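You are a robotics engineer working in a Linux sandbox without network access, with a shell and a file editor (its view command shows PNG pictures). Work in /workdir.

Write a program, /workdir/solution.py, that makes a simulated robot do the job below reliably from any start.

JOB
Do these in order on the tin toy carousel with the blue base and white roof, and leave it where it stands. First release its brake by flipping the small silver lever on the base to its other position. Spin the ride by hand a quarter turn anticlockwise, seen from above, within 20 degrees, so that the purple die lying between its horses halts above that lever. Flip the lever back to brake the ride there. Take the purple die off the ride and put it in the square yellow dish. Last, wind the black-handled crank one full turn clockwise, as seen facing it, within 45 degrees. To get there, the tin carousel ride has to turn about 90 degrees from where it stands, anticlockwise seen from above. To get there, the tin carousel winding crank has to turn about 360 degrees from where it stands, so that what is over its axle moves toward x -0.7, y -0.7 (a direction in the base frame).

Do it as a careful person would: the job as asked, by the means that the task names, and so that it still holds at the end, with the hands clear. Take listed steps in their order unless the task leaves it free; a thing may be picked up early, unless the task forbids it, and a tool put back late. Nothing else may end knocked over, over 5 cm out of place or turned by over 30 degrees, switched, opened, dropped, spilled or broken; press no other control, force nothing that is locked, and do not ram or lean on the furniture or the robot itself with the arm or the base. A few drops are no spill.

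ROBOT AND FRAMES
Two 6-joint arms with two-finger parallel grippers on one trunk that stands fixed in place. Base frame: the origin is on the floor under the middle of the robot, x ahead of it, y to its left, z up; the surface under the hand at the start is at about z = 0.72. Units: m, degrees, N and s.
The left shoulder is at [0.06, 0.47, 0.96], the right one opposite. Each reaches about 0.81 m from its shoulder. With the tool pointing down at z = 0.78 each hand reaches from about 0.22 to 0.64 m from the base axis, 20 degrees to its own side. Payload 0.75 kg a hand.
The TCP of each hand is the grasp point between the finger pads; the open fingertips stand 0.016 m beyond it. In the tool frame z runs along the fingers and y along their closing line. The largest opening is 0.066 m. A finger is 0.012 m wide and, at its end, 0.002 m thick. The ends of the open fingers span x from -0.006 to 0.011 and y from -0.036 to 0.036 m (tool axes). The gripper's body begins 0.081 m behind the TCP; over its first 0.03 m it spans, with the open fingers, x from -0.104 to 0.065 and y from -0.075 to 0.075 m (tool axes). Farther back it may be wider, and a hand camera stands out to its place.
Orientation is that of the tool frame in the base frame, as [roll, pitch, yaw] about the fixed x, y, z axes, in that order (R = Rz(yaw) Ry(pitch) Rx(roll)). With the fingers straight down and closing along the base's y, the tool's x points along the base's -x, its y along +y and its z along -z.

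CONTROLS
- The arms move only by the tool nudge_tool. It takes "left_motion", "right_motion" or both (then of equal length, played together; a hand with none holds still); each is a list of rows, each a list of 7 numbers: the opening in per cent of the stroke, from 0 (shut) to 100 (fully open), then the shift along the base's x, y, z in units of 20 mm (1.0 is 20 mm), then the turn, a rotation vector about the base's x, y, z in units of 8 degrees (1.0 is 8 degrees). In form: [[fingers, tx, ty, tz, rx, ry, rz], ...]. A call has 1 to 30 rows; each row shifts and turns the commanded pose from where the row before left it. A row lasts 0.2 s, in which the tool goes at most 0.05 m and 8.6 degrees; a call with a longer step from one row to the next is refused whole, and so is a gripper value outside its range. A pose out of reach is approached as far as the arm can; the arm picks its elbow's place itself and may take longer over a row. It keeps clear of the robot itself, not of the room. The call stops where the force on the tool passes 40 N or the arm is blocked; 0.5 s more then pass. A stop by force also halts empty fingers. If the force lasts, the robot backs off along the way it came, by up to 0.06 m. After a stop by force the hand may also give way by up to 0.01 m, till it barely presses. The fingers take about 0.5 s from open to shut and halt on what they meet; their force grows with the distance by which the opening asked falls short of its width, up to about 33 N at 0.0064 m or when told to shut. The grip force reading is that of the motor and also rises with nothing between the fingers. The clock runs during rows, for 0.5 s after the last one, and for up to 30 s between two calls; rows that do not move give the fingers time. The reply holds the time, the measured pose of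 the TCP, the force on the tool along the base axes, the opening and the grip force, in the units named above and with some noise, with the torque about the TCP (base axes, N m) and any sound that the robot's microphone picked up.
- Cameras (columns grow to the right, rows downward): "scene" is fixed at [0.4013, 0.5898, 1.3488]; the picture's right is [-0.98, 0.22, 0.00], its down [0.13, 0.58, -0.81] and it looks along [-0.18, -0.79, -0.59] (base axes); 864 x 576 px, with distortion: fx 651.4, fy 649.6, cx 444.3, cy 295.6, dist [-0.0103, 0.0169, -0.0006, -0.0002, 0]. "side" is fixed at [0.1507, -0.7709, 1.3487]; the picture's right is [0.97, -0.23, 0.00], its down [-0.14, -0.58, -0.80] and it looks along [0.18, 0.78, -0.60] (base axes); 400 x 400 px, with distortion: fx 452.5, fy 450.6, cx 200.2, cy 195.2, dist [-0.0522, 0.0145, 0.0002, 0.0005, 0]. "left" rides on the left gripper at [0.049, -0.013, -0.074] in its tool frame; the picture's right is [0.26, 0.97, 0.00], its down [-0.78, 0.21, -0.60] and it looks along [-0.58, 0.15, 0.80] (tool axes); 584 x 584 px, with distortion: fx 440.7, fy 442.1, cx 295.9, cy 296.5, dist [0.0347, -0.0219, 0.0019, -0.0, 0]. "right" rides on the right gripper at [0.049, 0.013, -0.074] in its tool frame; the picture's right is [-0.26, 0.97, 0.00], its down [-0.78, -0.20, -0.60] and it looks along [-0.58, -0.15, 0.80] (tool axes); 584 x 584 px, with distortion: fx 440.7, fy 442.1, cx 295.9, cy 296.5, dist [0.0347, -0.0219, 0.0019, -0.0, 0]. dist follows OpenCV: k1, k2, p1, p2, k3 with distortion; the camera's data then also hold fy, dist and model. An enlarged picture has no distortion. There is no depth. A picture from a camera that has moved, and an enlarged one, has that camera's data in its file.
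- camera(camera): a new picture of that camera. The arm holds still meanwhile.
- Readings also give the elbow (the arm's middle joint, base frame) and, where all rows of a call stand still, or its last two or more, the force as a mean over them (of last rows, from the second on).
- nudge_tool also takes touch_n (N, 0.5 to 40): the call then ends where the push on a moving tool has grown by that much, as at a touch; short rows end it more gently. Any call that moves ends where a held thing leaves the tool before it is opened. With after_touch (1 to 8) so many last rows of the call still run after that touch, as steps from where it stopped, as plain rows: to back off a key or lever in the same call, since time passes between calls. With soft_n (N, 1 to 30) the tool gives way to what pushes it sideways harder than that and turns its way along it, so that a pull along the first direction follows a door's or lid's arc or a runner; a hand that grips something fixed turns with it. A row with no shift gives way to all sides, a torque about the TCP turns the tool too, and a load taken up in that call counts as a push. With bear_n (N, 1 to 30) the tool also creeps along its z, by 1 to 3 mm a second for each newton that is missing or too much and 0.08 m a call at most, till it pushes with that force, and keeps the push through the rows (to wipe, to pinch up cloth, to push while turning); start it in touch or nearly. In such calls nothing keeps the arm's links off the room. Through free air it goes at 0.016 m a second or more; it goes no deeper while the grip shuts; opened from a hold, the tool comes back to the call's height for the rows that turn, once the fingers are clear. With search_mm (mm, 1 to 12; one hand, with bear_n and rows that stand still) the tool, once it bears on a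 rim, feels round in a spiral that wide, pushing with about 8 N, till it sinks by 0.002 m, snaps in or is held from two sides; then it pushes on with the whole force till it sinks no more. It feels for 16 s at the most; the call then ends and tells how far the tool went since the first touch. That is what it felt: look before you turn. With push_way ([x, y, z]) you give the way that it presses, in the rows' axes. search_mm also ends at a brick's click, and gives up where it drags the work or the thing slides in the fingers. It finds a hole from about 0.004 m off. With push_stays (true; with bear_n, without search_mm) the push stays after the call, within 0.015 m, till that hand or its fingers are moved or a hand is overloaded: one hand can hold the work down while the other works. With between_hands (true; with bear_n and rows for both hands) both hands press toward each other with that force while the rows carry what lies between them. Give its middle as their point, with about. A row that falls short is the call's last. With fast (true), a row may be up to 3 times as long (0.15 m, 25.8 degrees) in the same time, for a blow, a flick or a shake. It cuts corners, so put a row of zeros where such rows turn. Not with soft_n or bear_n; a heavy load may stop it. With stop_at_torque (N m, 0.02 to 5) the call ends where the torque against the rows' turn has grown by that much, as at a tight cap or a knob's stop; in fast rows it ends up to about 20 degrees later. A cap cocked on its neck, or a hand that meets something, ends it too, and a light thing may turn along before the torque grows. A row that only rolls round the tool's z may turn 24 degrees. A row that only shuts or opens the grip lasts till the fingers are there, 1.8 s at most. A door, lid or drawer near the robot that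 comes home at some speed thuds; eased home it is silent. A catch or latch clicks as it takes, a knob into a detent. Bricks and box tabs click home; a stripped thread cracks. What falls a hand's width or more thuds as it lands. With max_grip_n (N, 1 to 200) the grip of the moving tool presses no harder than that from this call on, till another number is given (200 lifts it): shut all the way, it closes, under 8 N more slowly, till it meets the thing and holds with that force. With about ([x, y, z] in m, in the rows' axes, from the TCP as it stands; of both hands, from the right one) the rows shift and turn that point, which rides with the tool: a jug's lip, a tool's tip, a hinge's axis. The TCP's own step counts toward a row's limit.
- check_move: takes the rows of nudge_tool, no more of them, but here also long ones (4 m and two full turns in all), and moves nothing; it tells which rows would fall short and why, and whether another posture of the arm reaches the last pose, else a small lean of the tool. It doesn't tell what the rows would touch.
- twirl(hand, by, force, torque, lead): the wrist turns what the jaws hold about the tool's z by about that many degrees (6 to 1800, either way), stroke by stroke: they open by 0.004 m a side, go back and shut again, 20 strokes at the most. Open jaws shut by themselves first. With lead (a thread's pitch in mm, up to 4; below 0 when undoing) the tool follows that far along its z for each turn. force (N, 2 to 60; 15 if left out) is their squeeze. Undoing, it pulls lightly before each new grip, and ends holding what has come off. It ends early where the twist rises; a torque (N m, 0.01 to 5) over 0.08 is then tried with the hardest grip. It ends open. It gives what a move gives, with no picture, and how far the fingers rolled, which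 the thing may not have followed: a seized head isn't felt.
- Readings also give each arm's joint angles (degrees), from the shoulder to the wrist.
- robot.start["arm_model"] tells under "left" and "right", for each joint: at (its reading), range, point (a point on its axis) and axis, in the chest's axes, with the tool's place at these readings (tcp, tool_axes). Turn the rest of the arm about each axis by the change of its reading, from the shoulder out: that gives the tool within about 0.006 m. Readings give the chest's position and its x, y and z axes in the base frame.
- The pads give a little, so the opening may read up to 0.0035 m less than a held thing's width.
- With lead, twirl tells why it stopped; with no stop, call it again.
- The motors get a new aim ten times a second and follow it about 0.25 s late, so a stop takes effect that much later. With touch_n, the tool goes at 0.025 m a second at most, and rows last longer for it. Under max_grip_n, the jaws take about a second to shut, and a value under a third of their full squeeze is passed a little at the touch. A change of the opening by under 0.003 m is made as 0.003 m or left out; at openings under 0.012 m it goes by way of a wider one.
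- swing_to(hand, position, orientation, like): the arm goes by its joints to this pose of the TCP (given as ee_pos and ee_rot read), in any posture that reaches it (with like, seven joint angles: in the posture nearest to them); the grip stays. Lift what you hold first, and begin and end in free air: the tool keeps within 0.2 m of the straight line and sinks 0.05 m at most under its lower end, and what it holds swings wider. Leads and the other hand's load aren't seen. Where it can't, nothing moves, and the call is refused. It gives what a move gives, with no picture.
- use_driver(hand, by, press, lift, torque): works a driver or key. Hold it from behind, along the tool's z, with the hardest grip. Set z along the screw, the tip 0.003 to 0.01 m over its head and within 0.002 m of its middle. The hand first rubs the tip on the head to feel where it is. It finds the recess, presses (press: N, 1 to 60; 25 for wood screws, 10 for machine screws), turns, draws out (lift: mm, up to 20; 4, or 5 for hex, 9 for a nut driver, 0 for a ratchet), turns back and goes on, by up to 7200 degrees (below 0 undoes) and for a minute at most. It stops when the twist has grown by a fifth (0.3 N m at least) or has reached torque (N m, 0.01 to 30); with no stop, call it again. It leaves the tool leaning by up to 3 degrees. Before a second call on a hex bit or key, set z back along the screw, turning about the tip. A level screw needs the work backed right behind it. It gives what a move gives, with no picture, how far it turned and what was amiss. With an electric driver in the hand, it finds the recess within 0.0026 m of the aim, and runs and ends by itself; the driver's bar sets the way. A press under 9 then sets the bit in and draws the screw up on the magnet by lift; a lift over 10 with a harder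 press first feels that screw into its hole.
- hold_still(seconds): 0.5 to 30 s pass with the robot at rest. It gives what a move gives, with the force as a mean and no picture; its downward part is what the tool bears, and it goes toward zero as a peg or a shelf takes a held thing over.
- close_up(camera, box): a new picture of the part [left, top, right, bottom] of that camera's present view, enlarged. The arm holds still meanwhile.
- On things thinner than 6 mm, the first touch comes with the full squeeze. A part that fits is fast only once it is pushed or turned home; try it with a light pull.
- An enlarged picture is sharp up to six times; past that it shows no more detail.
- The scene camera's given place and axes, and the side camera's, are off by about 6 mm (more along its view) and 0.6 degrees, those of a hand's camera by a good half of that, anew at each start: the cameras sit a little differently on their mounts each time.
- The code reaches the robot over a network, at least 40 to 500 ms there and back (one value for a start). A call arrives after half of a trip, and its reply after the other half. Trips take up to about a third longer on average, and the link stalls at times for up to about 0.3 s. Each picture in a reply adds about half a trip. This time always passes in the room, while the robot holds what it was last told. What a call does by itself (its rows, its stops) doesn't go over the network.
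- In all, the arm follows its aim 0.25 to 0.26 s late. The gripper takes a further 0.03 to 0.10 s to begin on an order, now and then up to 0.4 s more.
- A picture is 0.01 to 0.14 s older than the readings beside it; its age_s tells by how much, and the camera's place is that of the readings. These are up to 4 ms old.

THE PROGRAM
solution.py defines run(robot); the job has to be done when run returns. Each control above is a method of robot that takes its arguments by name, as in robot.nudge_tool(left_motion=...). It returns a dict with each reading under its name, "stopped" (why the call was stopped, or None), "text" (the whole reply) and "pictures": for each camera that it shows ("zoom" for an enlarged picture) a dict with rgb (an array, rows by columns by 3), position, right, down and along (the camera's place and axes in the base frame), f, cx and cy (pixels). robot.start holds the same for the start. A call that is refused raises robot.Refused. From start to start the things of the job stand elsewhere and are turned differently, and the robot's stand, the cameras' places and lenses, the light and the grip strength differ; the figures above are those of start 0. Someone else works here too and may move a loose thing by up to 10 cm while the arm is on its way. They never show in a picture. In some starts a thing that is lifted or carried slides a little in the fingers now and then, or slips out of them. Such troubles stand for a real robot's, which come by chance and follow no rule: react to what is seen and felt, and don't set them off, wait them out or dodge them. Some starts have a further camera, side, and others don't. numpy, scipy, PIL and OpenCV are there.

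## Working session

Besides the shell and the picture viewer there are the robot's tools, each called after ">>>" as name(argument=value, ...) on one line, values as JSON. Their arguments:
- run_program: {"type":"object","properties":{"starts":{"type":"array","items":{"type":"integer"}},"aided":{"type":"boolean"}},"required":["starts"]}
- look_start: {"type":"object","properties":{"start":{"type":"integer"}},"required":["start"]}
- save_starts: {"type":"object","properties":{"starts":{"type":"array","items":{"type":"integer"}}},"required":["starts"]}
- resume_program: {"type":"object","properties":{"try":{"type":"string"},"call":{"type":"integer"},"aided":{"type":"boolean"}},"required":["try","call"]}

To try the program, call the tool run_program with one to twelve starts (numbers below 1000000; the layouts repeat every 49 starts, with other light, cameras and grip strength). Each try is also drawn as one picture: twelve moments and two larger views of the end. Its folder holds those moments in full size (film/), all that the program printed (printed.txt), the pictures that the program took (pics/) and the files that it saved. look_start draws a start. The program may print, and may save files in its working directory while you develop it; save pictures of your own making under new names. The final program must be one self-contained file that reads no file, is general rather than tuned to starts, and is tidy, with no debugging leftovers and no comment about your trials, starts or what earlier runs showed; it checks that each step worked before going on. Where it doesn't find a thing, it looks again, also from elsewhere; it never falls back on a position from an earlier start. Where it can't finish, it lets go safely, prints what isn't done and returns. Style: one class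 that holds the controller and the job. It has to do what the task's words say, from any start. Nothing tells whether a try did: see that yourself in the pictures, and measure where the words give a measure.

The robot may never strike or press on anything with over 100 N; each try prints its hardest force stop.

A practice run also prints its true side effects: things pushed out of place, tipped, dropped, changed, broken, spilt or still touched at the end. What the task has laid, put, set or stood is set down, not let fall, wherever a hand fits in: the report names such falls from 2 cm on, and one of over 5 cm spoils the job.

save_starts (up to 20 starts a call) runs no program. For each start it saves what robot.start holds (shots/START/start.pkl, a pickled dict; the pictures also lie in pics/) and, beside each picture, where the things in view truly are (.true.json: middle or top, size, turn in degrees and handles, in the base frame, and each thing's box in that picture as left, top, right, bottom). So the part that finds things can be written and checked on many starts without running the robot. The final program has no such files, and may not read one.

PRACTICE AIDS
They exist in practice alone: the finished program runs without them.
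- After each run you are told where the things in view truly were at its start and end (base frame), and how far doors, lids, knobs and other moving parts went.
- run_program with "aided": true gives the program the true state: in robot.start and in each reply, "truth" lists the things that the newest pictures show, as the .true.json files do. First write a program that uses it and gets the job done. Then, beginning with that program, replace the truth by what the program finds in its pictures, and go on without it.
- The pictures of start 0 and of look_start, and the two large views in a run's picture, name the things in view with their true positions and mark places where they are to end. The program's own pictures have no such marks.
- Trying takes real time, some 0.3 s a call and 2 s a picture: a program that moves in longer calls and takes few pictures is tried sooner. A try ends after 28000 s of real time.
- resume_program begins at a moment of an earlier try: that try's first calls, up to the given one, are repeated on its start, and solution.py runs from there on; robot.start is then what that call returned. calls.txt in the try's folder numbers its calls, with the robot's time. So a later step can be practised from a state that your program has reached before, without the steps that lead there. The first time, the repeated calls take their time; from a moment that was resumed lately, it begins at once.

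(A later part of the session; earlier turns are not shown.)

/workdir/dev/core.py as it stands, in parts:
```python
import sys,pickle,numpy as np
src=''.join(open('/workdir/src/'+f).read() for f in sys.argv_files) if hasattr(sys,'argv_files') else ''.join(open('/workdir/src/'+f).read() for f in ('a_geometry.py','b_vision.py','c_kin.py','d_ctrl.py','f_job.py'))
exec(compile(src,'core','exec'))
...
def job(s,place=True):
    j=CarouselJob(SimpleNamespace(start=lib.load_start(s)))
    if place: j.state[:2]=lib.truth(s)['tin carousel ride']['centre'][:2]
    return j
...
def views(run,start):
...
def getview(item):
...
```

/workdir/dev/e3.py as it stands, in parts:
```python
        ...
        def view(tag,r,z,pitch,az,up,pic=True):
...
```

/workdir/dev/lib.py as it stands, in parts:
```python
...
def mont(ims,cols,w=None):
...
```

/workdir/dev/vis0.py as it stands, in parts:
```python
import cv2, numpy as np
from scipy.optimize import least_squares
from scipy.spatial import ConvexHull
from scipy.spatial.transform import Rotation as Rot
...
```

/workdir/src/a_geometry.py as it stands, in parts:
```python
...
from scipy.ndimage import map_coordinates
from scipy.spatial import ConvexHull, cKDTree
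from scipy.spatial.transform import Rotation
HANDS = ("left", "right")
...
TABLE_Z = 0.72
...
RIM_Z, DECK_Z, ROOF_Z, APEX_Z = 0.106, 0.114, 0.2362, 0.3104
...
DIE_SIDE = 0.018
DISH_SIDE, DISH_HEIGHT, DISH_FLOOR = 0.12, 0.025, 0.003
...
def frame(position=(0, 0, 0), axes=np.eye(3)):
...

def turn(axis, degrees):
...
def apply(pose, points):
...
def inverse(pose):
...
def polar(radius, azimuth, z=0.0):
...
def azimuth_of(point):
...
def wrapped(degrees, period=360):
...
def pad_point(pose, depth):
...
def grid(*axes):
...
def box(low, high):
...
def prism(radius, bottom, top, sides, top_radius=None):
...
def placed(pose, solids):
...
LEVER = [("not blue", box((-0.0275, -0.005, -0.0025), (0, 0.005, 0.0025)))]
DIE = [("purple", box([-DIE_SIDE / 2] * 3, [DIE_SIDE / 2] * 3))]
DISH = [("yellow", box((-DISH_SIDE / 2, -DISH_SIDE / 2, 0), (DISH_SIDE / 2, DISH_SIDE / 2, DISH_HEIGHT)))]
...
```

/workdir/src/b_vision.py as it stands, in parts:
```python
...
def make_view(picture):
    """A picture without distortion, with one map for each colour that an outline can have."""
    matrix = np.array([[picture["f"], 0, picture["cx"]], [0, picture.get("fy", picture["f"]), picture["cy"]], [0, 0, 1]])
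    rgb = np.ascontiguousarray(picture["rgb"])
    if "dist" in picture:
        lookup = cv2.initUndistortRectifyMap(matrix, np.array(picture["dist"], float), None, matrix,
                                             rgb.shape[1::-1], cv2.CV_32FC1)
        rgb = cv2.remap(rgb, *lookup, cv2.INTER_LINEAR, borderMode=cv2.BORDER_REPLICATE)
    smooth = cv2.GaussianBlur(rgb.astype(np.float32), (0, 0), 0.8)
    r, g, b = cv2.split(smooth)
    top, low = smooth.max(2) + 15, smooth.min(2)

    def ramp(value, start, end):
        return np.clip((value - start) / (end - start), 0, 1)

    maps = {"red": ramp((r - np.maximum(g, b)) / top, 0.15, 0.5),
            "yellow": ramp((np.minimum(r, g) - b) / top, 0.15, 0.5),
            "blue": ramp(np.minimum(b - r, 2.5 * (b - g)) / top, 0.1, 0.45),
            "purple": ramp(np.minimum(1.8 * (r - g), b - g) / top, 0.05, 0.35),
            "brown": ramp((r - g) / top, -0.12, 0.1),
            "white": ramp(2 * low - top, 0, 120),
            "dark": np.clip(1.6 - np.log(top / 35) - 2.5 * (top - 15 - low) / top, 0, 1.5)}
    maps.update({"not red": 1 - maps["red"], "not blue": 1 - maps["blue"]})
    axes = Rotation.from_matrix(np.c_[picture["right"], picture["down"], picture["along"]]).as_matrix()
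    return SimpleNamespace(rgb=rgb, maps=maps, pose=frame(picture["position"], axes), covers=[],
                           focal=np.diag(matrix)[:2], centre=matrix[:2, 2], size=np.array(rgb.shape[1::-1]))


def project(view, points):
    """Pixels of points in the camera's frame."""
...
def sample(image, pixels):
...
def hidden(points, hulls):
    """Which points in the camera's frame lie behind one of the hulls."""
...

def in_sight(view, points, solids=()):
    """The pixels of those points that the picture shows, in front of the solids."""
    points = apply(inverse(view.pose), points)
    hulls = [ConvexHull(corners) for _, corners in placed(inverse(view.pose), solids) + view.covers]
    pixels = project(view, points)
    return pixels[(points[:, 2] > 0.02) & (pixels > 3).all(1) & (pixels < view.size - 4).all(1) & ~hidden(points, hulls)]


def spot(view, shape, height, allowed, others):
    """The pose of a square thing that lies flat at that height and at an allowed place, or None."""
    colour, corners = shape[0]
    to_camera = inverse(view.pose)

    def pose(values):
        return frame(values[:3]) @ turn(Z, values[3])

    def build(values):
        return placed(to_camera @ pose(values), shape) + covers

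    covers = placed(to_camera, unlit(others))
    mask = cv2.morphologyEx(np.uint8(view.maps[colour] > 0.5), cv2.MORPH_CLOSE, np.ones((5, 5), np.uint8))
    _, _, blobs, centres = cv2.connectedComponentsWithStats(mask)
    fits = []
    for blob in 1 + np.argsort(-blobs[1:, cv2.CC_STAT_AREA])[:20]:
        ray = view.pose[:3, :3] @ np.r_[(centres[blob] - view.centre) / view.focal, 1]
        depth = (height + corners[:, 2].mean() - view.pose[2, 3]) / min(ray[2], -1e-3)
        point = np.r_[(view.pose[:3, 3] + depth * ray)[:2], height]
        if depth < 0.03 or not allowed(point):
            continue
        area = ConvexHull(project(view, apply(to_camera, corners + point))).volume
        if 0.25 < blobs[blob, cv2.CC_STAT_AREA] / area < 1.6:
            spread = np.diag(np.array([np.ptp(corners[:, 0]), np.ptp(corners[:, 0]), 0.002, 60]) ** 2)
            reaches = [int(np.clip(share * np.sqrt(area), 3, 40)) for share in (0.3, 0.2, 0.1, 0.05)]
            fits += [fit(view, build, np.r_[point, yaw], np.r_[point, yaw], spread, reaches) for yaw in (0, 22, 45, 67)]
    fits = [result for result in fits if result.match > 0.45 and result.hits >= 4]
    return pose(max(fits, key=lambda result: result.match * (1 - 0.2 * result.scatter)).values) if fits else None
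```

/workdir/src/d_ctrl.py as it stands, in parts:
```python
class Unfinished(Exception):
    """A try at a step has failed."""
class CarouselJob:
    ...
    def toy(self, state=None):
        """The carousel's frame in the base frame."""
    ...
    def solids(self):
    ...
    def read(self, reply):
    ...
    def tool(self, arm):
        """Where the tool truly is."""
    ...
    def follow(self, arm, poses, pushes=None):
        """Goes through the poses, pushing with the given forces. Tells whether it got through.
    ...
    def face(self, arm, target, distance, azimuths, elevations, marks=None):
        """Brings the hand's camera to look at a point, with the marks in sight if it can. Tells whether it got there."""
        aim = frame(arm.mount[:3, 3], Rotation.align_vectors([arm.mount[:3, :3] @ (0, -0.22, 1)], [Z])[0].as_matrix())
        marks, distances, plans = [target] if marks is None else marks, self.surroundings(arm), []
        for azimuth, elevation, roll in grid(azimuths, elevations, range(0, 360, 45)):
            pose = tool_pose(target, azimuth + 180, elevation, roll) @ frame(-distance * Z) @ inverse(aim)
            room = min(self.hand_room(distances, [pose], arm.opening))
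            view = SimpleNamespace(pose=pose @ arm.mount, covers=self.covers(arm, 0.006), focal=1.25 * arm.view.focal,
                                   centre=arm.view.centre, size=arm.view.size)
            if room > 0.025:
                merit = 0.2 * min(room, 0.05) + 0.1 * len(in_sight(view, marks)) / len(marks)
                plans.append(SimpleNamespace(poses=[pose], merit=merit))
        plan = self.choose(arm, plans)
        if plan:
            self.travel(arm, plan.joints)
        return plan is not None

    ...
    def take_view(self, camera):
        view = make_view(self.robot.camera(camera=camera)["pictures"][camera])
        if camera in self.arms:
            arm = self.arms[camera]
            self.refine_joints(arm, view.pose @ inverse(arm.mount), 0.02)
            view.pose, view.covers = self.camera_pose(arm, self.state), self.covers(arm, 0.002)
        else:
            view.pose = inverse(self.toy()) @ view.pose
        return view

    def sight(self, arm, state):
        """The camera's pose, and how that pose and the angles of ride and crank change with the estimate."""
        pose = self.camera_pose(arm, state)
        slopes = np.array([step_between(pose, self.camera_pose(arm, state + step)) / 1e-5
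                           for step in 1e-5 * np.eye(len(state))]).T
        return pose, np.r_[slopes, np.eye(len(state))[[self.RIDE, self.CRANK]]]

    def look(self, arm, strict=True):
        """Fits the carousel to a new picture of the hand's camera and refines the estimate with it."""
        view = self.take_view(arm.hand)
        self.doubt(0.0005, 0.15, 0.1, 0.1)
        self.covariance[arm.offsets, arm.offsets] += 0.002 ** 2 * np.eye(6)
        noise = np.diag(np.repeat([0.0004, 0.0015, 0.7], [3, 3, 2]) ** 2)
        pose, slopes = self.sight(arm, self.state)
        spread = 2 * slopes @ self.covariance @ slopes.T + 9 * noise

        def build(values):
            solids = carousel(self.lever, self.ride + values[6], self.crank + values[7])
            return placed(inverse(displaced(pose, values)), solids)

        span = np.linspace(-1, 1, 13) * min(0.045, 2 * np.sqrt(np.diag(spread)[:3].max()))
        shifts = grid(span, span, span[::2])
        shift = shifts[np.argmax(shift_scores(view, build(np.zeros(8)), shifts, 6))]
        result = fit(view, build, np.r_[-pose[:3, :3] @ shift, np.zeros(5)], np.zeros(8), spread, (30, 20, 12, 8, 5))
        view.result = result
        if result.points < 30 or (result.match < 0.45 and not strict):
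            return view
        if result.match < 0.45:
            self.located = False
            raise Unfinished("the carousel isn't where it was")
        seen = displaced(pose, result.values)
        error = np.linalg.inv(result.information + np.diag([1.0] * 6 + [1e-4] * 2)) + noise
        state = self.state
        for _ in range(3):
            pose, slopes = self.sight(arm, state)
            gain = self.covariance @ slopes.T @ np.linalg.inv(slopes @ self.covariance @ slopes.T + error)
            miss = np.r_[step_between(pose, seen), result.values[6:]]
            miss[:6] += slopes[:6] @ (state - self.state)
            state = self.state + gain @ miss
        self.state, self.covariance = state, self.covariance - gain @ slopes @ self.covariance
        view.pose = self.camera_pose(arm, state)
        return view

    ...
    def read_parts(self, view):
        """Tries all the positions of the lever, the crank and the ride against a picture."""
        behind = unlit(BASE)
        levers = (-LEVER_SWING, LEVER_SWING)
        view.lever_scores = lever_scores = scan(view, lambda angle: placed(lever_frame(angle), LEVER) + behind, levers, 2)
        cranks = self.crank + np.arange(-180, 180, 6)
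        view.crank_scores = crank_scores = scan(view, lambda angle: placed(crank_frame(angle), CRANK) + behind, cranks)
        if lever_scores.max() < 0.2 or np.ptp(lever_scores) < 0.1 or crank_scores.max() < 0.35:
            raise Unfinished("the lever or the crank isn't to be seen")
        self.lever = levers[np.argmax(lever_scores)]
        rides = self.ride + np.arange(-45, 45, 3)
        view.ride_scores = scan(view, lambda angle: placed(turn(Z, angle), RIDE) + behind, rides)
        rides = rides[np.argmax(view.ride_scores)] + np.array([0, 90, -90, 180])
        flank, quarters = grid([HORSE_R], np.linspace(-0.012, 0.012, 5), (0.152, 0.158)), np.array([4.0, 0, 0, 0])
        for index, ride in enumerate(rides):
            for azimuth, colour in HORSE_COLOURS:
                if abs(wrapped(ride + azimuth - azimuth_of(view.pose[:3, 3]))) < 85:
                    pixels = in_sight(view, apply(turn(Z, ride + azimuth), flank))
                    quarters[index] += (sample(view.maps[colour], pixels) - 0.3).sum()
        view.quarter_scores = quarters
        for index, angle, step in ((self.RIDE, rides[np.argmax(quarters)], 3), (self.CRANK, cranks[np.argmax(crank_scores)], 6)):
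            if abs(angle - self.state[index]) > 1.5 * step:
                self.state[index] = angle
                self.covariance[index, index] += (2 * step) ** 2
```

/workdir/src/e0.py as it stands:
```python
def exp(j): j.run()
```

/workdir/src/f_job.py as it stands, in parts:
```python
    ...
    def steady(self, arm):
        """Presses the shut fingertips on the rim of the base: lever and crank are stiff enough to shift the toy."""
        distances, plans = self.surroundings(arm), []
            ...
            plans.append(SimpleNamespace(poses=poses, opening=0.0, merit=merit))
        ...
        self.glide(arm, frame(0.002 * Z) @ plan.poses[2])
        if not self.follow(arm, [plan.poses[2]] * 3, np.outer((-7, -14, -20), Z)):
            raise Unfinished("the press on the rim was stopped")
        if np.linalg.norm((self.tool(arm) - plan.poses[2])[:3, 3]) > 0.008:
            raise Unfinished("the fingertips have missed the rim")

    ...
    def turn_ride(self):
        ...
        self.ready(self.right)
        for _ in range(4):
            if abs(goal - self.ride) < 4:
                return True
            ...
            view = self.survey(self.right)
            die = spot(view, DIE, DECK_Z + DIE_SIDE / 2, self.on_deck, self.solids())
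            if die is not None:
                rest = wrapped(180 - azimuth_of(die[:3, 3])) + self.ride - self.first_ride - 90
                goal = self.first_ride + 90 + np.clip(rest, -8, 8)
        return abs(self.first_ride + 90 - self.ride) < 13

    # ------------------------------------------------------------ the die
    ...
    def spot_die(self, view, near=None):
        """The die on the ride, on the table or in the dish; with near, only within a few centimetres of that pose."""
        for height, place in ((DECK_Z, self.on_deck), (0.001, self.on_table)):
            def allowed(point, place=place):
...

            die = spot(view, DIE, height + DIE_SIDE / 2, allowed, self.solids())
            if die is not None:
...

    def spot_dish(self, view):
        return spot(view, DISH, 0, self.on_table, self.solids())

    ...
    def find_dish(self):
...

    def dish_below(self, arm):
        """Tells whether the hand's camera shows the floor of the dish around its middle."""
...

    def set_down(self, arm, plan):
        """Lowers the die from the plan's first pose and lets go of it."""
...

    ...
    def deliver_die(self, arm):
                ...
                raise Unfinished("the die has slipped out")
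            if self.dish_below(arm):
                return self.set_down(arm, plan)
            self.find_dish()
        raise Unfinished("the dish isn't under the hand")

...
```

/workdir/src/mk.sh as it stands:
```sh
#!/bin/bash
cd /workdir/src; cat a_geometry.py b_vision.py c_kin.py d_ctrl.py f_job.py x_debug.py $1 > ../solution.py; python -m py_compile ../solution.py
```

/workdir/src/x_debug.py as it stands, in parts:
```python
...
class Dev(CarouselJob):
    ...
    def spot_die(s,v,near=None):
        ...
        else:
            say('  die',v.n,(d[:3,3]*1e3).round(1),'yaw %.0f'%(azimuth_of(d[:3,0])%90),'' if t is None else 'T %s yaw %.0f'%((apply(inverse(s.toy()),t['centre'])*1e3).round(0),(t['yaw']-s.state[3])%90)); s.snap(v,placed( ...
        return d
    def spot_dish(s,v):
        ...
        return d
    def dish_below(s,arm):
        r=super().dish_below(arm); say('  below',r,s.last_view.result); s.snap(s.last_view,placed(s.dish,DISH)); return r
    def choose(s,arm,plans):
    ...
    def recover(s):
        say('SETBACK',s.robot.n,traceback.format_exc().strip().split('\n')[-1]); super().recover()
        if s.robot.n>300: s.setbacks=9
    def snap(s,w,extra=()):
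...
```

View /workdir/dev/o.png

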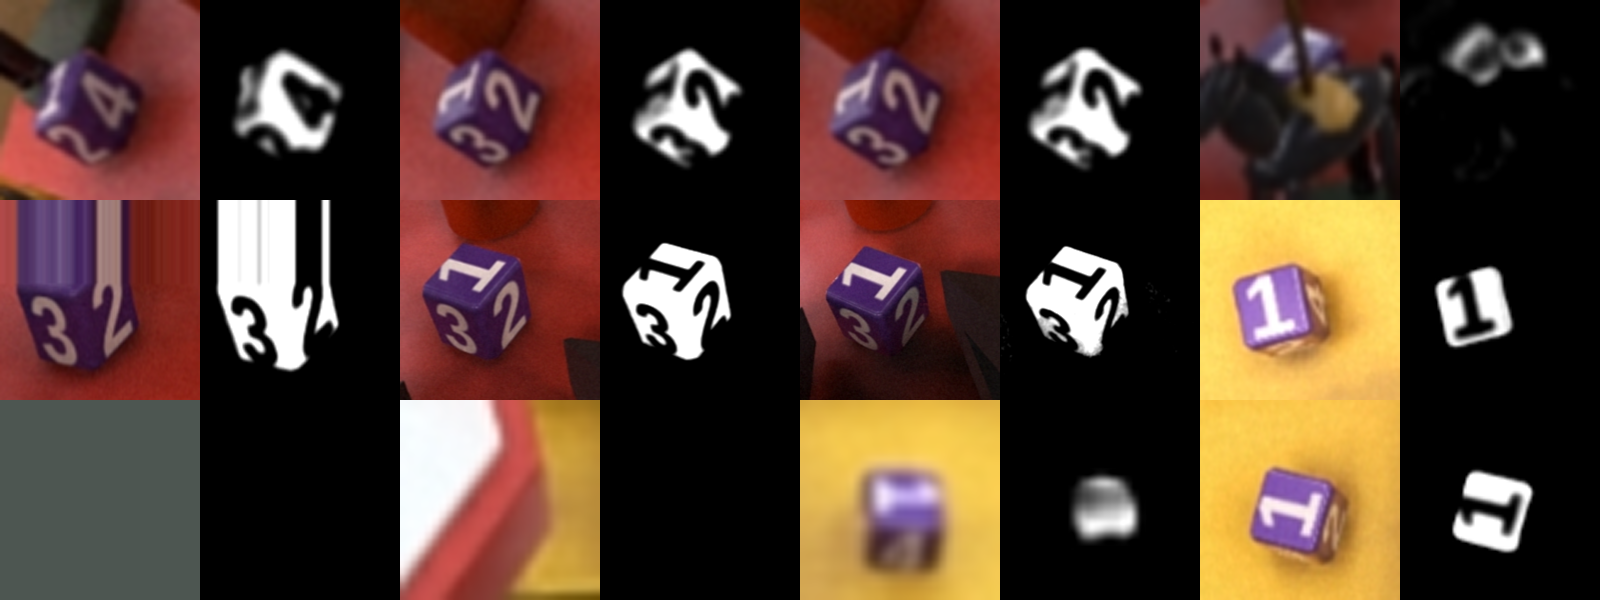

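```bash
cd /workdir/src; python3 - <<'E'
s=open('b_vision.py').read()
a=s.index("def in_sight(view")
new='''def in_sight(view, points, solids=()):
    """Which of the points the picture shows, in front of the solids."""
    points = apply(inverse(view.pose), points)
    hulls = [ConvexHull(corners) for _, corners in placed(inverse(view.pose), solids) + view.covers]
    pixels = project(view, points)
    return (points[:, 2] > 0.02) & (pixels > 3).all(1) & (pixels < view.size - 4).all(1) & ~hidden(points, hulls)


def colour_at(view, colour, points, solids=()):
    """How much of the colour those of the points have that are in sight."""
    return sample(view.maps[colour], project(view, apply(inverse(view.pose), points[in_sight(view, points, solids)])))


def patches(view, colour, gap, screens):
    """The convex outlines of the largest patches of a colour, bridging gaps and leaving out the screens."""
    mask = cv2.medianBlur(np.uint8(view.maps[colour] > 0.5), 3)
    for _, corners in placed(inverse(view.pose), screens):
        if corners[:, 2].min() > 0.02:
            cv2.fillConvexPoly(mask, cv2.convexHull(np.int32(project(view, corners))), 0)
    mask = cv2.morphologyEx(mask, cv2.MORPH_CLOSE, np.ones((gap // 2 * 2 + 1,) * 2, np.uint8))
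    found = [cv2.convexHull(line) for line in cv2.findContours(mask, cv2.RETR_EXTERNAL, cv2.CHAIN_APPROX_SIMPLE)[0]]
    return sorted(found, key=cv2.contourArea, reverse=True)[:30]


def spot(view, shape, height, allowed, screens=()):
    """The pose of a square thing that lies flat at that height and at an allowed place, or None.

    How far a patch of its colour extends in each direction is compared with how far its corners would.
    """
    colour, corners = shape[0]
    ways = np.array([polar(1, azimuth)[:2] for azimuth in range(0, 360, 10)])
    gap = int(np.clip(0.002 * view.focal[0] / (view.pose[2, 3] - height), 3, 15))

    def pose(values):
        return frame((*values[:2], height)) @ turn(Z, 1000 * values[2])

    def image(values):
        return project(view, apply(inverse(view.pose) @ pose(values), corners))

    def misses(values, seen=True):
        return ((image(values) @ ways.T).max(0) - extent) / tolerance * seen

    best, best_score = None, 0.0
    for patch in patches(view, colour, gap, screens):
        ray = view.pose[:3, :3] @ np.r_[(patch[:, 0].mean(0) - view.centre) / view.focal, 1]
        depth = (height + corners[:, 2].mean() - view.pose[2, 3]) / min(ray[2], -1e-3)
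        guess = np.r_[(view.pose[:3, 3] + depth * ray)[:2], 0]
        area = cv2.contourArea(cv2.convexHull(np.float32(image(guess))))
        if depth < 0.03 or not allowed(pose(guess)[:3, 3]) or not 0.25 < cv2.contourArea(patch) / area < 1.5:
            continue
        extent, tolerance = (patch[:, 0] @ ways.T).max(0) + 0.8, 0.7 + 0.025 * np.sqrt(area)
        for yaw in (0, 0.022, 0.045, 0.067):
            values, seen = guess + (0, 0, yaw), True
            for _ in range(2):
                values = least_squares(misses, values, loss="cauchy", x_scale=0.01, args=(seen,), max_nfev=25).x
                seen = in_sight(view, apply(pose(values), corners), screens)[(image(values) @ ways.T).argmax(0)]
            miss = misses(values)
            score = np.sum(seen / (1 + miss ** 2)) / (0.5 * len(ways) + 0.5 * seen.sum())
            if miss.min() > -3 and score > max(best_score, 0.35):
                best, best_score = pose(values), score
    view.score = best_score
    return best
'''
s=s[:a]+new
open('b_vision.py','w').write(s)
s=open('a_geometry.py').read()
s=s.replace("from scipy.spatial import ConvexHull","from scipy.optimize import least_squares\nfrom scipy.spatial import ConvexHull")
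s=s.replace('''DIE = [("purple", box([-DIE_SIDE / 2] * 3, [DIE_SIDE / 2] * 3))]''','''DIE = [("purple", np.concatenate([box(-half, half) for half in DIE_SIDE / 2 - 0.001 * (1 - np.eye(3))]))]
SCREEN = [(None, np.r_[prism(0.14, 0, 0.26, 16), [(0, 0, 0.33)]])]''')
open('a_geometry.py','w').write(s)
s=open('d_ctrl.py').read()
s=s.replace("0.1 * len(in_sight(view, marks)) / len(marks)","0.1 * in_sight(view, marks).mean()")
s=s.replace("""                    pixels = in_sight(view, apply(turn(Z, ride + azimuth), flank))
                    quarters[index] += (sample(view.maps[colour], pixels) - 0.3).sum()""","""                    quarters[index] += (colour_at(view, colour, apply(turn(Z, ride + azimuth), flank)) - 0.3).sum()""")
open('d_ctrl.py','w').write(s)
s=open('f_job.py').read()
s=s.replace("die = spot(view, DIE, DECK_Z + DIE_SIDE / 2, self.on_deck, self.solids())","die = spot(view, DIE, DECK_Z + DIE_SIDE / 2, self.on_deck)")
s=s.replace("for height, place in ((DECK_Z, self.on_deck), (0.001, self.on_table)):","for height, place, screens in ((DECK_Z, self.on_deck, []), (0.001, self.on_table, SCREEN)):")
s=s.replace("allowed, self.solids())","allowed, screens)").replace("self.on_table, self.solids())","self.on_table, SCREEN)")
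s=s.replace("""        if not self.follow(arm, [plan.poses[2]] * 3, np.outer((-7, -14, -20), Z)):
            raise Unfinished("the press on the rim was stopped")
""","""        for push in (6, 10, 14, 17, 20):
            if not self.follow(arm, [plan.poses[2]], [-push * Z]):
                raise Unfinished("the press on the rim was stopped")
            if np.linalg.norm(self.reply[f"{arm.hand}_force"]) > 27:
                break
""")
open('f_job.py','w').write(s)
E
cd ../dev; cat > t25.py <<'E'
from core import *
import time
def test(j,v,tr,toy,tag):
    out=tag
    for name,f in (('game die',j.spot_die),('finished badge dish',j.spot_dish)):
        t=tr.get(name); d=f(v)
        if d is None: out+='  | none'+' '*28
        else:
            e=(apply(toy,d[:3,3])-t['centre'])[:2]*1e3
            out+='  | %6.1f %6.1f yaw %4.0f sc %.2f'%(*e,wrapped(azimuth_of((toy@d)[:3,0])-t['yaw'],90),v.score)
    print(out)
if __name__=='__main__':
    run,start=int(sys.argv[1]),int(sys.argv[2])
    V=views(run,start); j=job(start); t0=time.time()
    for n in V:
        v=getview(V[n]); j.toy=lambda s=None:v.toy
        test(j,v,v.tr,v.toy,'%3d %s'%(n,v.cam[:2]))
    print(time.time()-t0)
E
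python3 t25.py 17 0 | grep -v "none.*none"
```

```text
  3 sc  | none                              |  -82.0    4.2 yaw   -4 sc 0.51
  6 le  |    4.7    5.1 yaw   25 sc 0.47  | none                            
  7 le  |    3.8    6.1 yaw   36 sc 0.45  | none                            
 12 ri  |    2.4    8.2 yaw  -18 sc 0.56  | none                            
 13 ri  |    2.6    7.9 yaw  -18 sc 0.50  | none                            
 17 le  |    0.6    0.8 yaw    6 sc 0.59  | none                            
 49 ri  |    1.9    3.7 yaw  -42 sc 0.56  | none                            
 50 ri  |    3.2    4.0 yaw  -20 sc 0.57  | none                            
 67 ri  |    1.8    4.0 yaw  -14 sc 0.60  | none                            
 68 ri  |    2.4    4.1 yaw  -14 sc 0.67  | none                            
 82 ri  |    1.6    4.2 yaw  -13 sc 0.65  | none                            
 83 ri  |    1.3    3.8 yaw  -12 sc 0.65  | none                            
103 ri  |    1.6    4.0 yaw  -15 sc 0.65  | none                            
104 ri  |    1.6    4.2 yaw  -12 sc 0.65  | none                            
107 ri  |    1.4    3.9 yaw  -12 sc 0.66  | none                            
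108 ri  |    1.5    4.0 yaw  -12 sc 0.62  | none                            
112 ri  |    0.5    4.8 yaw   -2 sc 0.59  | none                            
114 ri  |    0.0    5.5 yaw   -5 sc 0.54  | none                            
116 ri  |    0.7    5.2 yaw   -1 sc 0.50  | none                            
126 ri  | none                              |   -0.1    4.9 yaw   -1 sc 0.66
129 ri  | none                              |   -0.4    5.0 yaw   -1 sc 0.66
132 ri  | none                              |   -0.2    4.9 yaw   -1 sc 0.66
135 ri  | none                              |   -0.1    4.8 yaw   -1 sc 0.66
138 ri  | none                              |    3.3    0.4 yaw    3 sc 0.47
141 ri  | none                              |    1.1    6.7 yaw    1 sc 0.56
147 ri  |   -0.5    4.8 yaw    1 sc 0.41  |   -1.1    5.6 yaw   -1 sc 0.66
154 si  | none                              |   -1.9   -5.3 yaw    0 sc 0.96
156 ri  |    5.1    0.5 yaw    0 sc 0.49  |   -0.5    4.7 yaw   -1 sc 0.85
166 ri  |   16.3   43.3 yaw    1 sc 0.45  |    6.1   14.5 yaw   -1 sc 0.79
183 ri  |    0.0   -1.0 yaw    0 sc 0.45  |   -2.0    4.7 yaw   -1 sc 0.98
189 si  | none                              |   -1.9   -5.3 yaw    0 sc 0.96
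192 ri  |   -1.2   14.5 yaw    2 sc 0.46  |   -1.0    7.8 yaw   -0 sc 0.86
201 ri  |    0.0    8.5 yaw   -1 sc 0.45  |   -4.2   15.5 yaw   -5 sc 0.40
4.880443572998047
```

```bash
cd /workdir/dev; cat > t26.py <<'E'
from core import *
def drawshape(v,im,pose,shape,col):
    u=project(v,apply(inverse(v.pose)@pose,shape[0][1])); cv2.polylines(im,[cv2.convexHull(np.int32((u+0.5)*im.shape[1]/v.size[0]-.5))],True,col,1)
def truetoy(v):
    return frame((*v.tr['tin carousel ride']['centre'][:2],TABLE_Z))@turn(Z,v.tr['tin carousel']['yaw']+135)
def crop(v,name,shape,d,rad,colour):
    t=v.tr[name]; T=truetoy(v) if v.cam in HANDS else v.toy
    tp=inverse(T)@frame(t['centre'])@turn(Z,t['yaw'])
    if shape is DISH: tp[2,3]=0
    u=project(v,apply(inverse(v.pose),tp[:3,3])); r=int(rad/np.linalg.norm(tp[:3,3]-v.pose[:3,3])*v.focal[0])
    k=max(1,int(130/r)+1)
    im=cv2.resize(v.rgb[:,:,::-1],None,fx=k,fy=k,interpolation=cv2.INTER_CUBIC)
    for p in patches(v,colour,3,SCREEN if tp[2,3]<.05 else []): cv2.polylines(im,[np.int32(p*k+k//2)],True,(255,255,255),1)
    drawshape(v,im,tp,shape,(255,255,0))
    if d is not None: drawshape(v,im,d,shape,(0,255,0))
    return cv2.resize(cv2.getRectSubPix(im,(2*r*k,2*r*k),tuple(map(float,u*k))),(260,260),interpolation=cv2.INTER_AREA)
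if __name__=='__main__':
    V=views(17,0); j=job(0); ims=[]
    for n in (7,13,50,104,114,116,147,154,166):
        v=getview(V[n]); j.toy=lambda s=None:v.toy
        ims.append(crop(v,'game die',DIE,j.spot_die(v),.022,'purple'))
    for n in (3,105,126,138,141,147,154,166,201):
        v=getview(V[n]); j.toy=lambda s=None:v.toy
        ims.append(crop(v,'finished badge dish',DISH,j.spot_dish(v),.12,'yellow'))
    cv2.imwrite('o.png',lib.mont(ims,6))
E
python3 t26.py
```

```text
(no output)
```

View /workdir/dev/o.png

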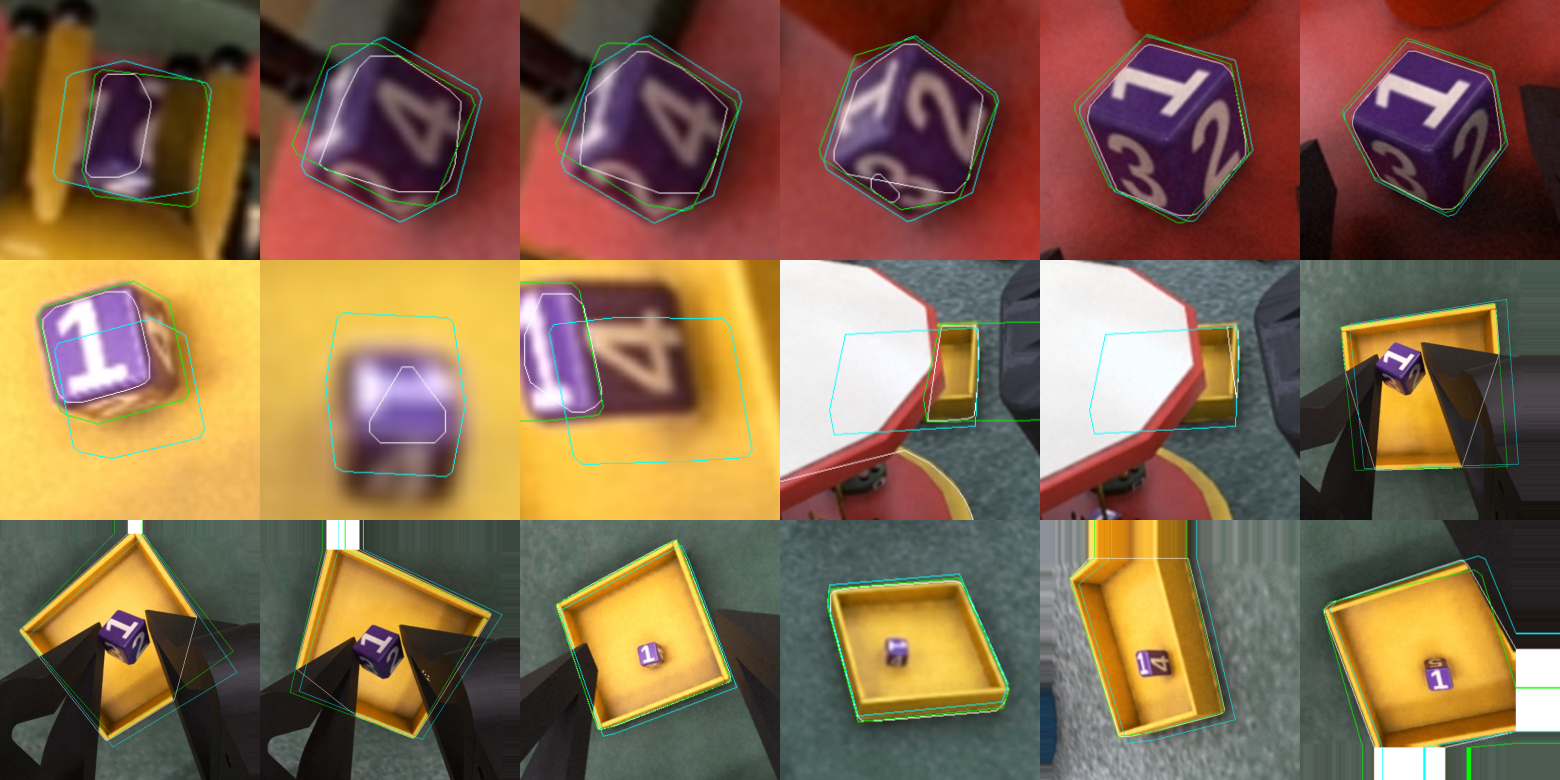

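```bash
cd /workdir/src; python3 - <<'E'
s=open('a_geometry.py').read()
s=s.replace("for half in DIE_SIDE / 2 - 0.001 * (1 - np.eye(3))]","for half in 0.49 * DIE_SIDE - 0.0013 * (1 - np.eye(3))]")
open('a_geometry.py','w').write(s)
s=open('b_vision.py').read()
s=s.replace("ramp(np.minimum(1.8 * (r - g), b - g) / top, 0.05, 0.35)","ramp(np.minimum(1.8 * (r - g), b - g) / top, 0.03, 0.25)")
s=s.replace("def spot(view, shape, height, allowed, screens=()):","def spot(view, shape, height, allowed, screens=(), least_share=0.25):")
s=s.replace("or not 0.25 < cv2.contourArea(patch) / area < 1.5:","or not least_share < cv2.contourArea(patch) / area < 1.5:")
s=s.replace("""    return SimpleNamespace(rgb=rgb, maps=maps, pose=frame(picture["position"], axes), covers=[],
""","""    pose = frame(picture["position"], axes)
    return SimpleNamespace(rgb=rgb, maps=maps, given_pose=pose, pose=pose, covers=[],
""")
open('b_vision.py','w').write(s)
s=open('d_ctrl.py').read()
s=s.replace("""            view.pose = inverse(self.toy()) @ view.pose
        return view
""","""            view.pose = inverse(self.toy()) @ view.pose
        view.camera = camera
        return view

    def close_up(self, view, point, radius):
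        \"\"\"An enlarged picture of what lies around a point in the view that was taken last.\"\"\"
        point = apply(inverse(view.pose), point)
        half = np.clip(radius * view.focal[0] / point[2], view.size[0] / 12, view.size[1] / 3)
        middle = np.clip(project(view, point), half, view.size - 1 - half)
        reply = self.robot.close_up(camera=view.camera, box=np.r_[middle - half, middle + half].astype(int).tolist())
        zoom = make_view(reply["pictures"]["zoom"])
        zoom.pose = view.pose @ inverse(view.given_pose) @ zoom.given_pose
        zoom.covers = placed(inverse(zoom.pose) @ view.pose, view.covers)
        return zoom
""")
open('d_ctrl.py','w').write(s)
s=open('f_job.py').read()
s=s.replace("self.on_table, SCREEN)\n","self.on_table, SCREEN, 0.5)\n")
s=s.replace("""            if die is not None:
                self.die, dish = die, self.spot_dish(view)
                self.dish = self.dish if dish is None else dish
                return
""","""            if die is not None:
                finer, dish = self.spot_die(self.close_up(view, die[:3, 3], 0.035), die), self.spot_dish(view)
                self.die, self.dish = die if finer is None else finer, self.dish if dish is None else dish
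                return
""")
a=s.index("    def dish_below(self"); b=s.index("    def set_down(self")
s=s[:a]+'''    def dish_below(self, arm, view):
        """Tells whether a picture of the hand's camera shows the floor of the dish where it is thought to be."""
        span = np.linspace(-0.042, 0.042, 15)
        die = placed(frame(pad_point(self.tool(arm), arm.depth)), [(None, 1.8 * DIE[0][1])])
        yellow = colour_at(view, "yellow", apply(self.dish, grid(span, span, [DISH_FLOOR])), die)
        view.result = (len(yellow), np.mean(yellow > 0.4))
        return len(yellow) > 20 and np.mean(yellow > 0.4) > 0.93

'''+s[b:]
s=s.replace("""            if self.dish_below(arm):
                return self.set_down(arm, plan)
            self.find_dish()
""","""            view = self.take_view(arm.hand)
            dish = self.spot_dish(view)
            self.dish = self.dish if dish is None else dish
            if not self.dish_below(arm, view):
                self.find_dish()
            elif np.linalg.norm((self.dish[:3, 3] - plan.point)[:2]) < 0.015:
                return self.set_down(arm, plan)
""")
s=s.replace("        for _ in range(3):\n            plan = self.plan_set_down","        for _ in range(4):\n            plan = self.plan_set_down")
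open('f_job.py','w').write(s)
s=open('x_debug.py').read()
s=s.replace("""    def dish_below(s,arm):
        r=super().dish_below(arm);""","""    def close_up(s,view,*a):
        v=super().close_up(view,*a); s.last_view=v; v.n=s.robot.n; s.views[v.n]=(view.camera,v.pose,v.covers,s.lever,s.ride,s.crank,dict(s.robot.tr),s.toy()); s.snap(v); return v
    def truetoy(s):
        try: return frame((*s.robot.tr['tin carousel ride']['centre'][:2],TABLE_Z))@turn(Z,s.robot.tr['tin carousel']['yaw']+135)
        except KeyError: return s.toy()
    def dish_below(s,arm,view):
        r=super().dish_below(arm,view);""")
s=s.replace("apply(inverse(s.toy()),t['centre'])","apply(inverse(s.truetoy()),t['centre'])")
s=s.replace("if s.robot.n>300: s.setbacks=9","if s.robot.n>420: s.setbacks=9")
s=s.replace("'yaw %.0f'%(azimuth_of(d[:3,0])%90),","'yaw %.0f sc %.2f'%(azimuth_of(d[:3,0])%90,v.score),")
open('x_debug.py','w').write(s)
E
./mk.sh e0.py; cd ../dev; sed -i 's/e=(apply(toy,d\[:3,3\])-t/T=frame((*tr["tin carousel ride"]["centre"][:2],TABLE_Z))@turn(Z,tr["tin carousel"]["yaw"]+135) if v.cam in HANDS else toy; e=(apply(T,d[:3,3])-t/' t25.py; python3 t25.py 17 0 | grep -v "none.*none"
```

```text
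  6 le  |    2.7    0.4 yaw   27 sc 0.51  | none                            
  7 le  |    0.8    1.7 yaw   28 sc 0.52  | none                            
 12 ri  |    2.5    1.2 yaw  -11 sc 0.78  | none                            
 13 ri  |    2.5    1.1 yaw  -10 sc 0.82  | none                            
 17 le  |   -0.4    0.1 yaw    3 sc 0.68  | none                            
 49 ri  |    2.1    0.8 yaw  -11 sc 0.82  | none                            
 50 ri  |    2.1    0.9 yaw  -12 sc 0.83  | none                            
 67 ri  |    1.5   -0.1 yaw   -4 sc 0.90  | none                            
 68 ri  |    1.3   -0.1 yaw   -5 sc 0.90  | none                            
 82 ri  |    1.1    0.2 yaw   -4 sc 0.91  | none                            
 83 ri  |    1.1   -0.0 yaw   -3 sc 0.91  | none                            
103 ri  |    1.2    0.3 yaw   -4 sc 0.87  | none                            
104 ri  |    1.0    0.1 yaw   -1 sc 0.91  | none                            
107 ri  |    1.0    0.0 yaw   -1 sc 0.90  | none                            
108 ri  |    1.1    0.2 yaw   -0 sc 0.86  | none                            
112 ri  |   -0.4    0.2 yaw   -0 sc 0.66  | none                            
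114 ri  |   -0.4    0.1 yaw   -0 sc 0.90  | none                            
116 ri  |   -0.2    0.1 yaw    0 sc 0.85  | none                            
126 ri  | none                              |    7.9    0.5 yaw   -1 sc 0.66
129 ri  | none                              |    7.6    0.7 yaw   -1 sc 0.66
132 ri  | none                              |    7.7    0.6 yaw   -1 sc 0.66
135 ri  | none                              |    7.9    0.5 yaw   -1 sc 0.66
138 ri  | none                              |   11.3   -3.9 yaw    3 sc 0.47
141 ri  | none                              |    9.1    2.4 yaw    1 sc 0.56
147 ri  |    8.2    0.9 yaw   -3 sc 0.48  |    6.9    1.2 yaw   -1 sc 0.66
154 si  |    3.3    5.8 yaw    1 sc 0.44  |   -1.9   -5.3 yaw    0 sc 0.96
156 ri  |    6.8   -3.5 yaw    2 sc 0.52  |    2.0    0.3 yaw   -1 sc 0.85
166 ri  |   17.5   36.0 yaw    1 sc 0.50  |    8.5   10.1 yaw   -1 sc 0.79
183 ri  |    1.2   -3.6 yaw   -0 sc 0.54  |   -0.7    1.4 yaw   -1 sc 0.98
189 si  |    3.3    5.7 yaw    1 sc 0.44  |   -1.9   -5.3 yaw    0 sc 0.96
192 ri  |    0.8    3.7 yaw    1 sc 0.51  |    0.6    3.8 yaw   -0 sc 0.86
201 ri  |   -5.7    6.0 yaw    0 sc 0.53  |   -2.6   11.4 yaw   -5 sc 0.40
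4.665529251098633
```

>>> run_program(starts=[0,5,17], aided=true)

```text
start 0: the program ran to its end; ended at 464 s after 272 calls; force stops 0; side effects: none; picture: runs/021_start0/film.png
truly, at the start (base frame, m): tin carousel brake lever middle [0.38, 0.001, 0.763], turned to -0.0 degrees (shut 0.0, open 50.0); tin carousel ride middle [0.52, 0.0, 0.95], turned to 0.0 degrees (shut 0.0, open 360.0); game die middle [0.524, 0.049, 0.843], turned -129.0 degrees; finished badge dish middle [0.428, -0.324, 0.732], turned -7.0 degrees; tin carousel winding crank middle [0.404, 0.116, 0.744], turned to -0.0 degrees (shut 0.0, open 360.0); tin carousel middle [0.52, 0.0, 0.773], turned -135.0 degrees
truly, at the end (base frame, m): tin carousel brake lever middle [0.38, 0.0, 0.763], turned to -0.0 degrees (shut 0.0, open 50.0); tin carousel ride middle [0.52, 0.0, 0.95], turned to 98.9 degrees (shut 0.0, open 360.0); game die middle [0.419, -0.324, 0.733], turned -74.0 degrees; finished badge dish middle [0.428, -0.324, 0.732], turned -7.0 degrees; tin carousel winding crank middle [0.399, 0.112, 0.744], turned to 350.8 degrees (shut 0.0, open 360.0); toy truck middle [0.33, -0.56, 0.733], turned -140.0 degrees; toy robot middle [0.36, -0.72, 0.786], turned -90.0 degrees
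truly, parts that move: tin carousel brake lever turns from 0 (shut) to 50 (open) degrees: -0 at the start, -0 to 50 on the way, -0 at the end; tin carousel ride turns from 0 (shut) to 360 (open) degrees: 0 at the start, -1.1 to 99.4 on the way, 98.9 at the end; tin carousel winding crank turns from 0 (shut) to 360 (open) degrees: -0 at the start, -0 to 350.8 on the way, 350.8 at the end
Setback in putting the die in the dish: there is no clear way for the right arm
Setback in putting the die in the dish: there is no clear way for the right arm
The job is done.
cpu 86

start 5: the program ran to its end; ended at 343 s after 259 calls; force stops 2, the hardest at 40 N; side effects: none; picture: runs/021_start5/film.png
truly, at the start (base frame, m): tin carousel brake lever middle [0.43, 0.101, 0.763], turned to -0.0 degrees (shut 0.0, open 50.0); tin carousel ride middle [0.57, 0.1, 0.95], turned to 0.0 degrees (shut 0.0, open 360.0); game die middle [0.552, 0.152, 0.843], turned 170.0 degrees; finished badge dish middle [0.457, -0.269, 0.732], turned 174.0 degrees; tin carousel winding crank middle [0.454, 0.216, 0.744], turned to -0.0 degrees (shut 0.0, open 360.0); tin carousel middle [0.57, 0.1, 0.773], turned -135.0 degrees
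truly, at the end (base frame, m): tin carousel brake lever middle [0.43, 0.103, 0.763], turned to -0.0 degrees (shut 0.0, open 50.0); tin carousel ride middle [0.57, 0.101, 0.95], turned to 71.7 degrees (shut 0.0, open 360.0); game die middle [0.472, -0.308, 0.733], turned 179.0 degrees; finished badge dish middle [0.458, -0.268, 0.732], turned 175.0 degrees; tin carousel winding crank middle [0.455, 0.217, 0.744], turned to 0.0 degrees (shut 0.0, open 360.0); toy truck middle [0.38, -0.46, 0.733], turned -140.0 degrees; toy robot middle [0.41, -0.62, 0.786], turned -90.0 degrees
truly, parts that move: tin carousel brake lever turns from 0 (shut) to 50 (open) degrees: -0 at the start, -0 to 50 on the way, -0 at the end; tin carousel ride turns from 0 (shut) to 360 (open) degrees: 0 at the start, -1.7 to 91.5 on the way, 71.7 at the end; tin carousel winding crank turns from 0 (shut) to 360 (open) degrees: -0 at the start, -0 to -0 on the way, 0 at the end
Setback in putting the die in the dish: the dish isn't under the hand
Setback in putting the die in the dish: it found no way there; nothing moved
Setback in putting the die in the dish: it found no way there; nothing moved
Setback in putting the die in the dish: it found no way there; nothing moved
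Setback in winding the crank: the lever or the crank isn't to be seen
Setback in winding the crank: the lever or the crank isn't to be seen
Setback in winding the crank: the lever or the crank isn't to be seen
Setback in winding the crank: the lever or the crank isn't to be seen
Setback in winding the crank: the lever or the crank isn't to be seen
Setback in winding the crank: the lever or the crank isn't to be seen
Not done: winding the crank
cpu 44

start 17: the program ran to its end; ended at 247 s after 142 calls; force stops 2, the hardest at 40 N; side effects: none; picture: runs/021_start17/film.png
truly, at the start (base frame, m): tin carousel brake lever middle [0.38, 0.051, 0.763], turned to -0.0 degrees (shut 0.0, open 50.0); tin carousel ride middle [0.52, 0.05, 0.95], turned to 0.0 degrees (shut 0.0, open 360.0); game die middle [0.51, 0.074, 0.843], turned -145.0 degrees; finished badge dish middle [0.387, -0.341, 0.732], turned 43.0 degrees; tin carousel winding crank middle [0.404, 0.166, 0.744], turned to -0.0 degrees (shut 0.0, open 360.0); tin carousel middle [0.52, 0.05, 0.773], turned -135.0 degrees
truly, at the end (base frame, m): tin carousel brake lever middle [0.381, 0.052, 0.763], turned to -0.0 degrees (shut 0.0, open 50.0); tin carousel ride middle [0.521, 0.051, 0.95], turned to 81.3 degrees (shut 0.0, open 360.0); game die middle [0.496, 0.044, 0.843], turned -63.0 degrees; finished badge dish middle [0.387, -0.341, 0.732], turned 43.0 degrees; tin carousel winding crank middle [0.405, 0.167, 0.744], turned to -0.0 degrees (shut 0.0, open 360.0); toy truck middle [0.33, -0.51, 0.733], turned -140.0 degrees; toy robot middle [0.36, -0.67, 0.786], turned -90.0 degrees; soft dusting brush middle [0.48, -0.57, 0.74], turned -90.0 degrees
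truly, parts that move: tin carousel brake lever turns from 0 (shut) to 50 (open) degrees: -0 at the start, -0 to 50 on the way, -0 at the end; tin carousel ride turns from 0 (shut) to 360 (open) degrees: 0 at the start, -0.8 to 86.8 on the way, 81.3 at the end; tin carousel winding crank turns from 0 (shut) to 360 (open) degrees: -0 at the start, -0 to -0 on the way, -0 at the end
Setback in putting the die in the dish: no hand gets at the die
Setback in putting the die in the dish: no hand gets at the die
Setback in putting the die in the dish: no hand gets at the die
Setback in putting the die in the dish: no hand gets at the die
Setback in putting the die in the dish: no hand gets at the die
Setback in putting the die in the dish: no hand gets at the die
Not done: putting the die in the dish, winding the crank
cpu 38
```

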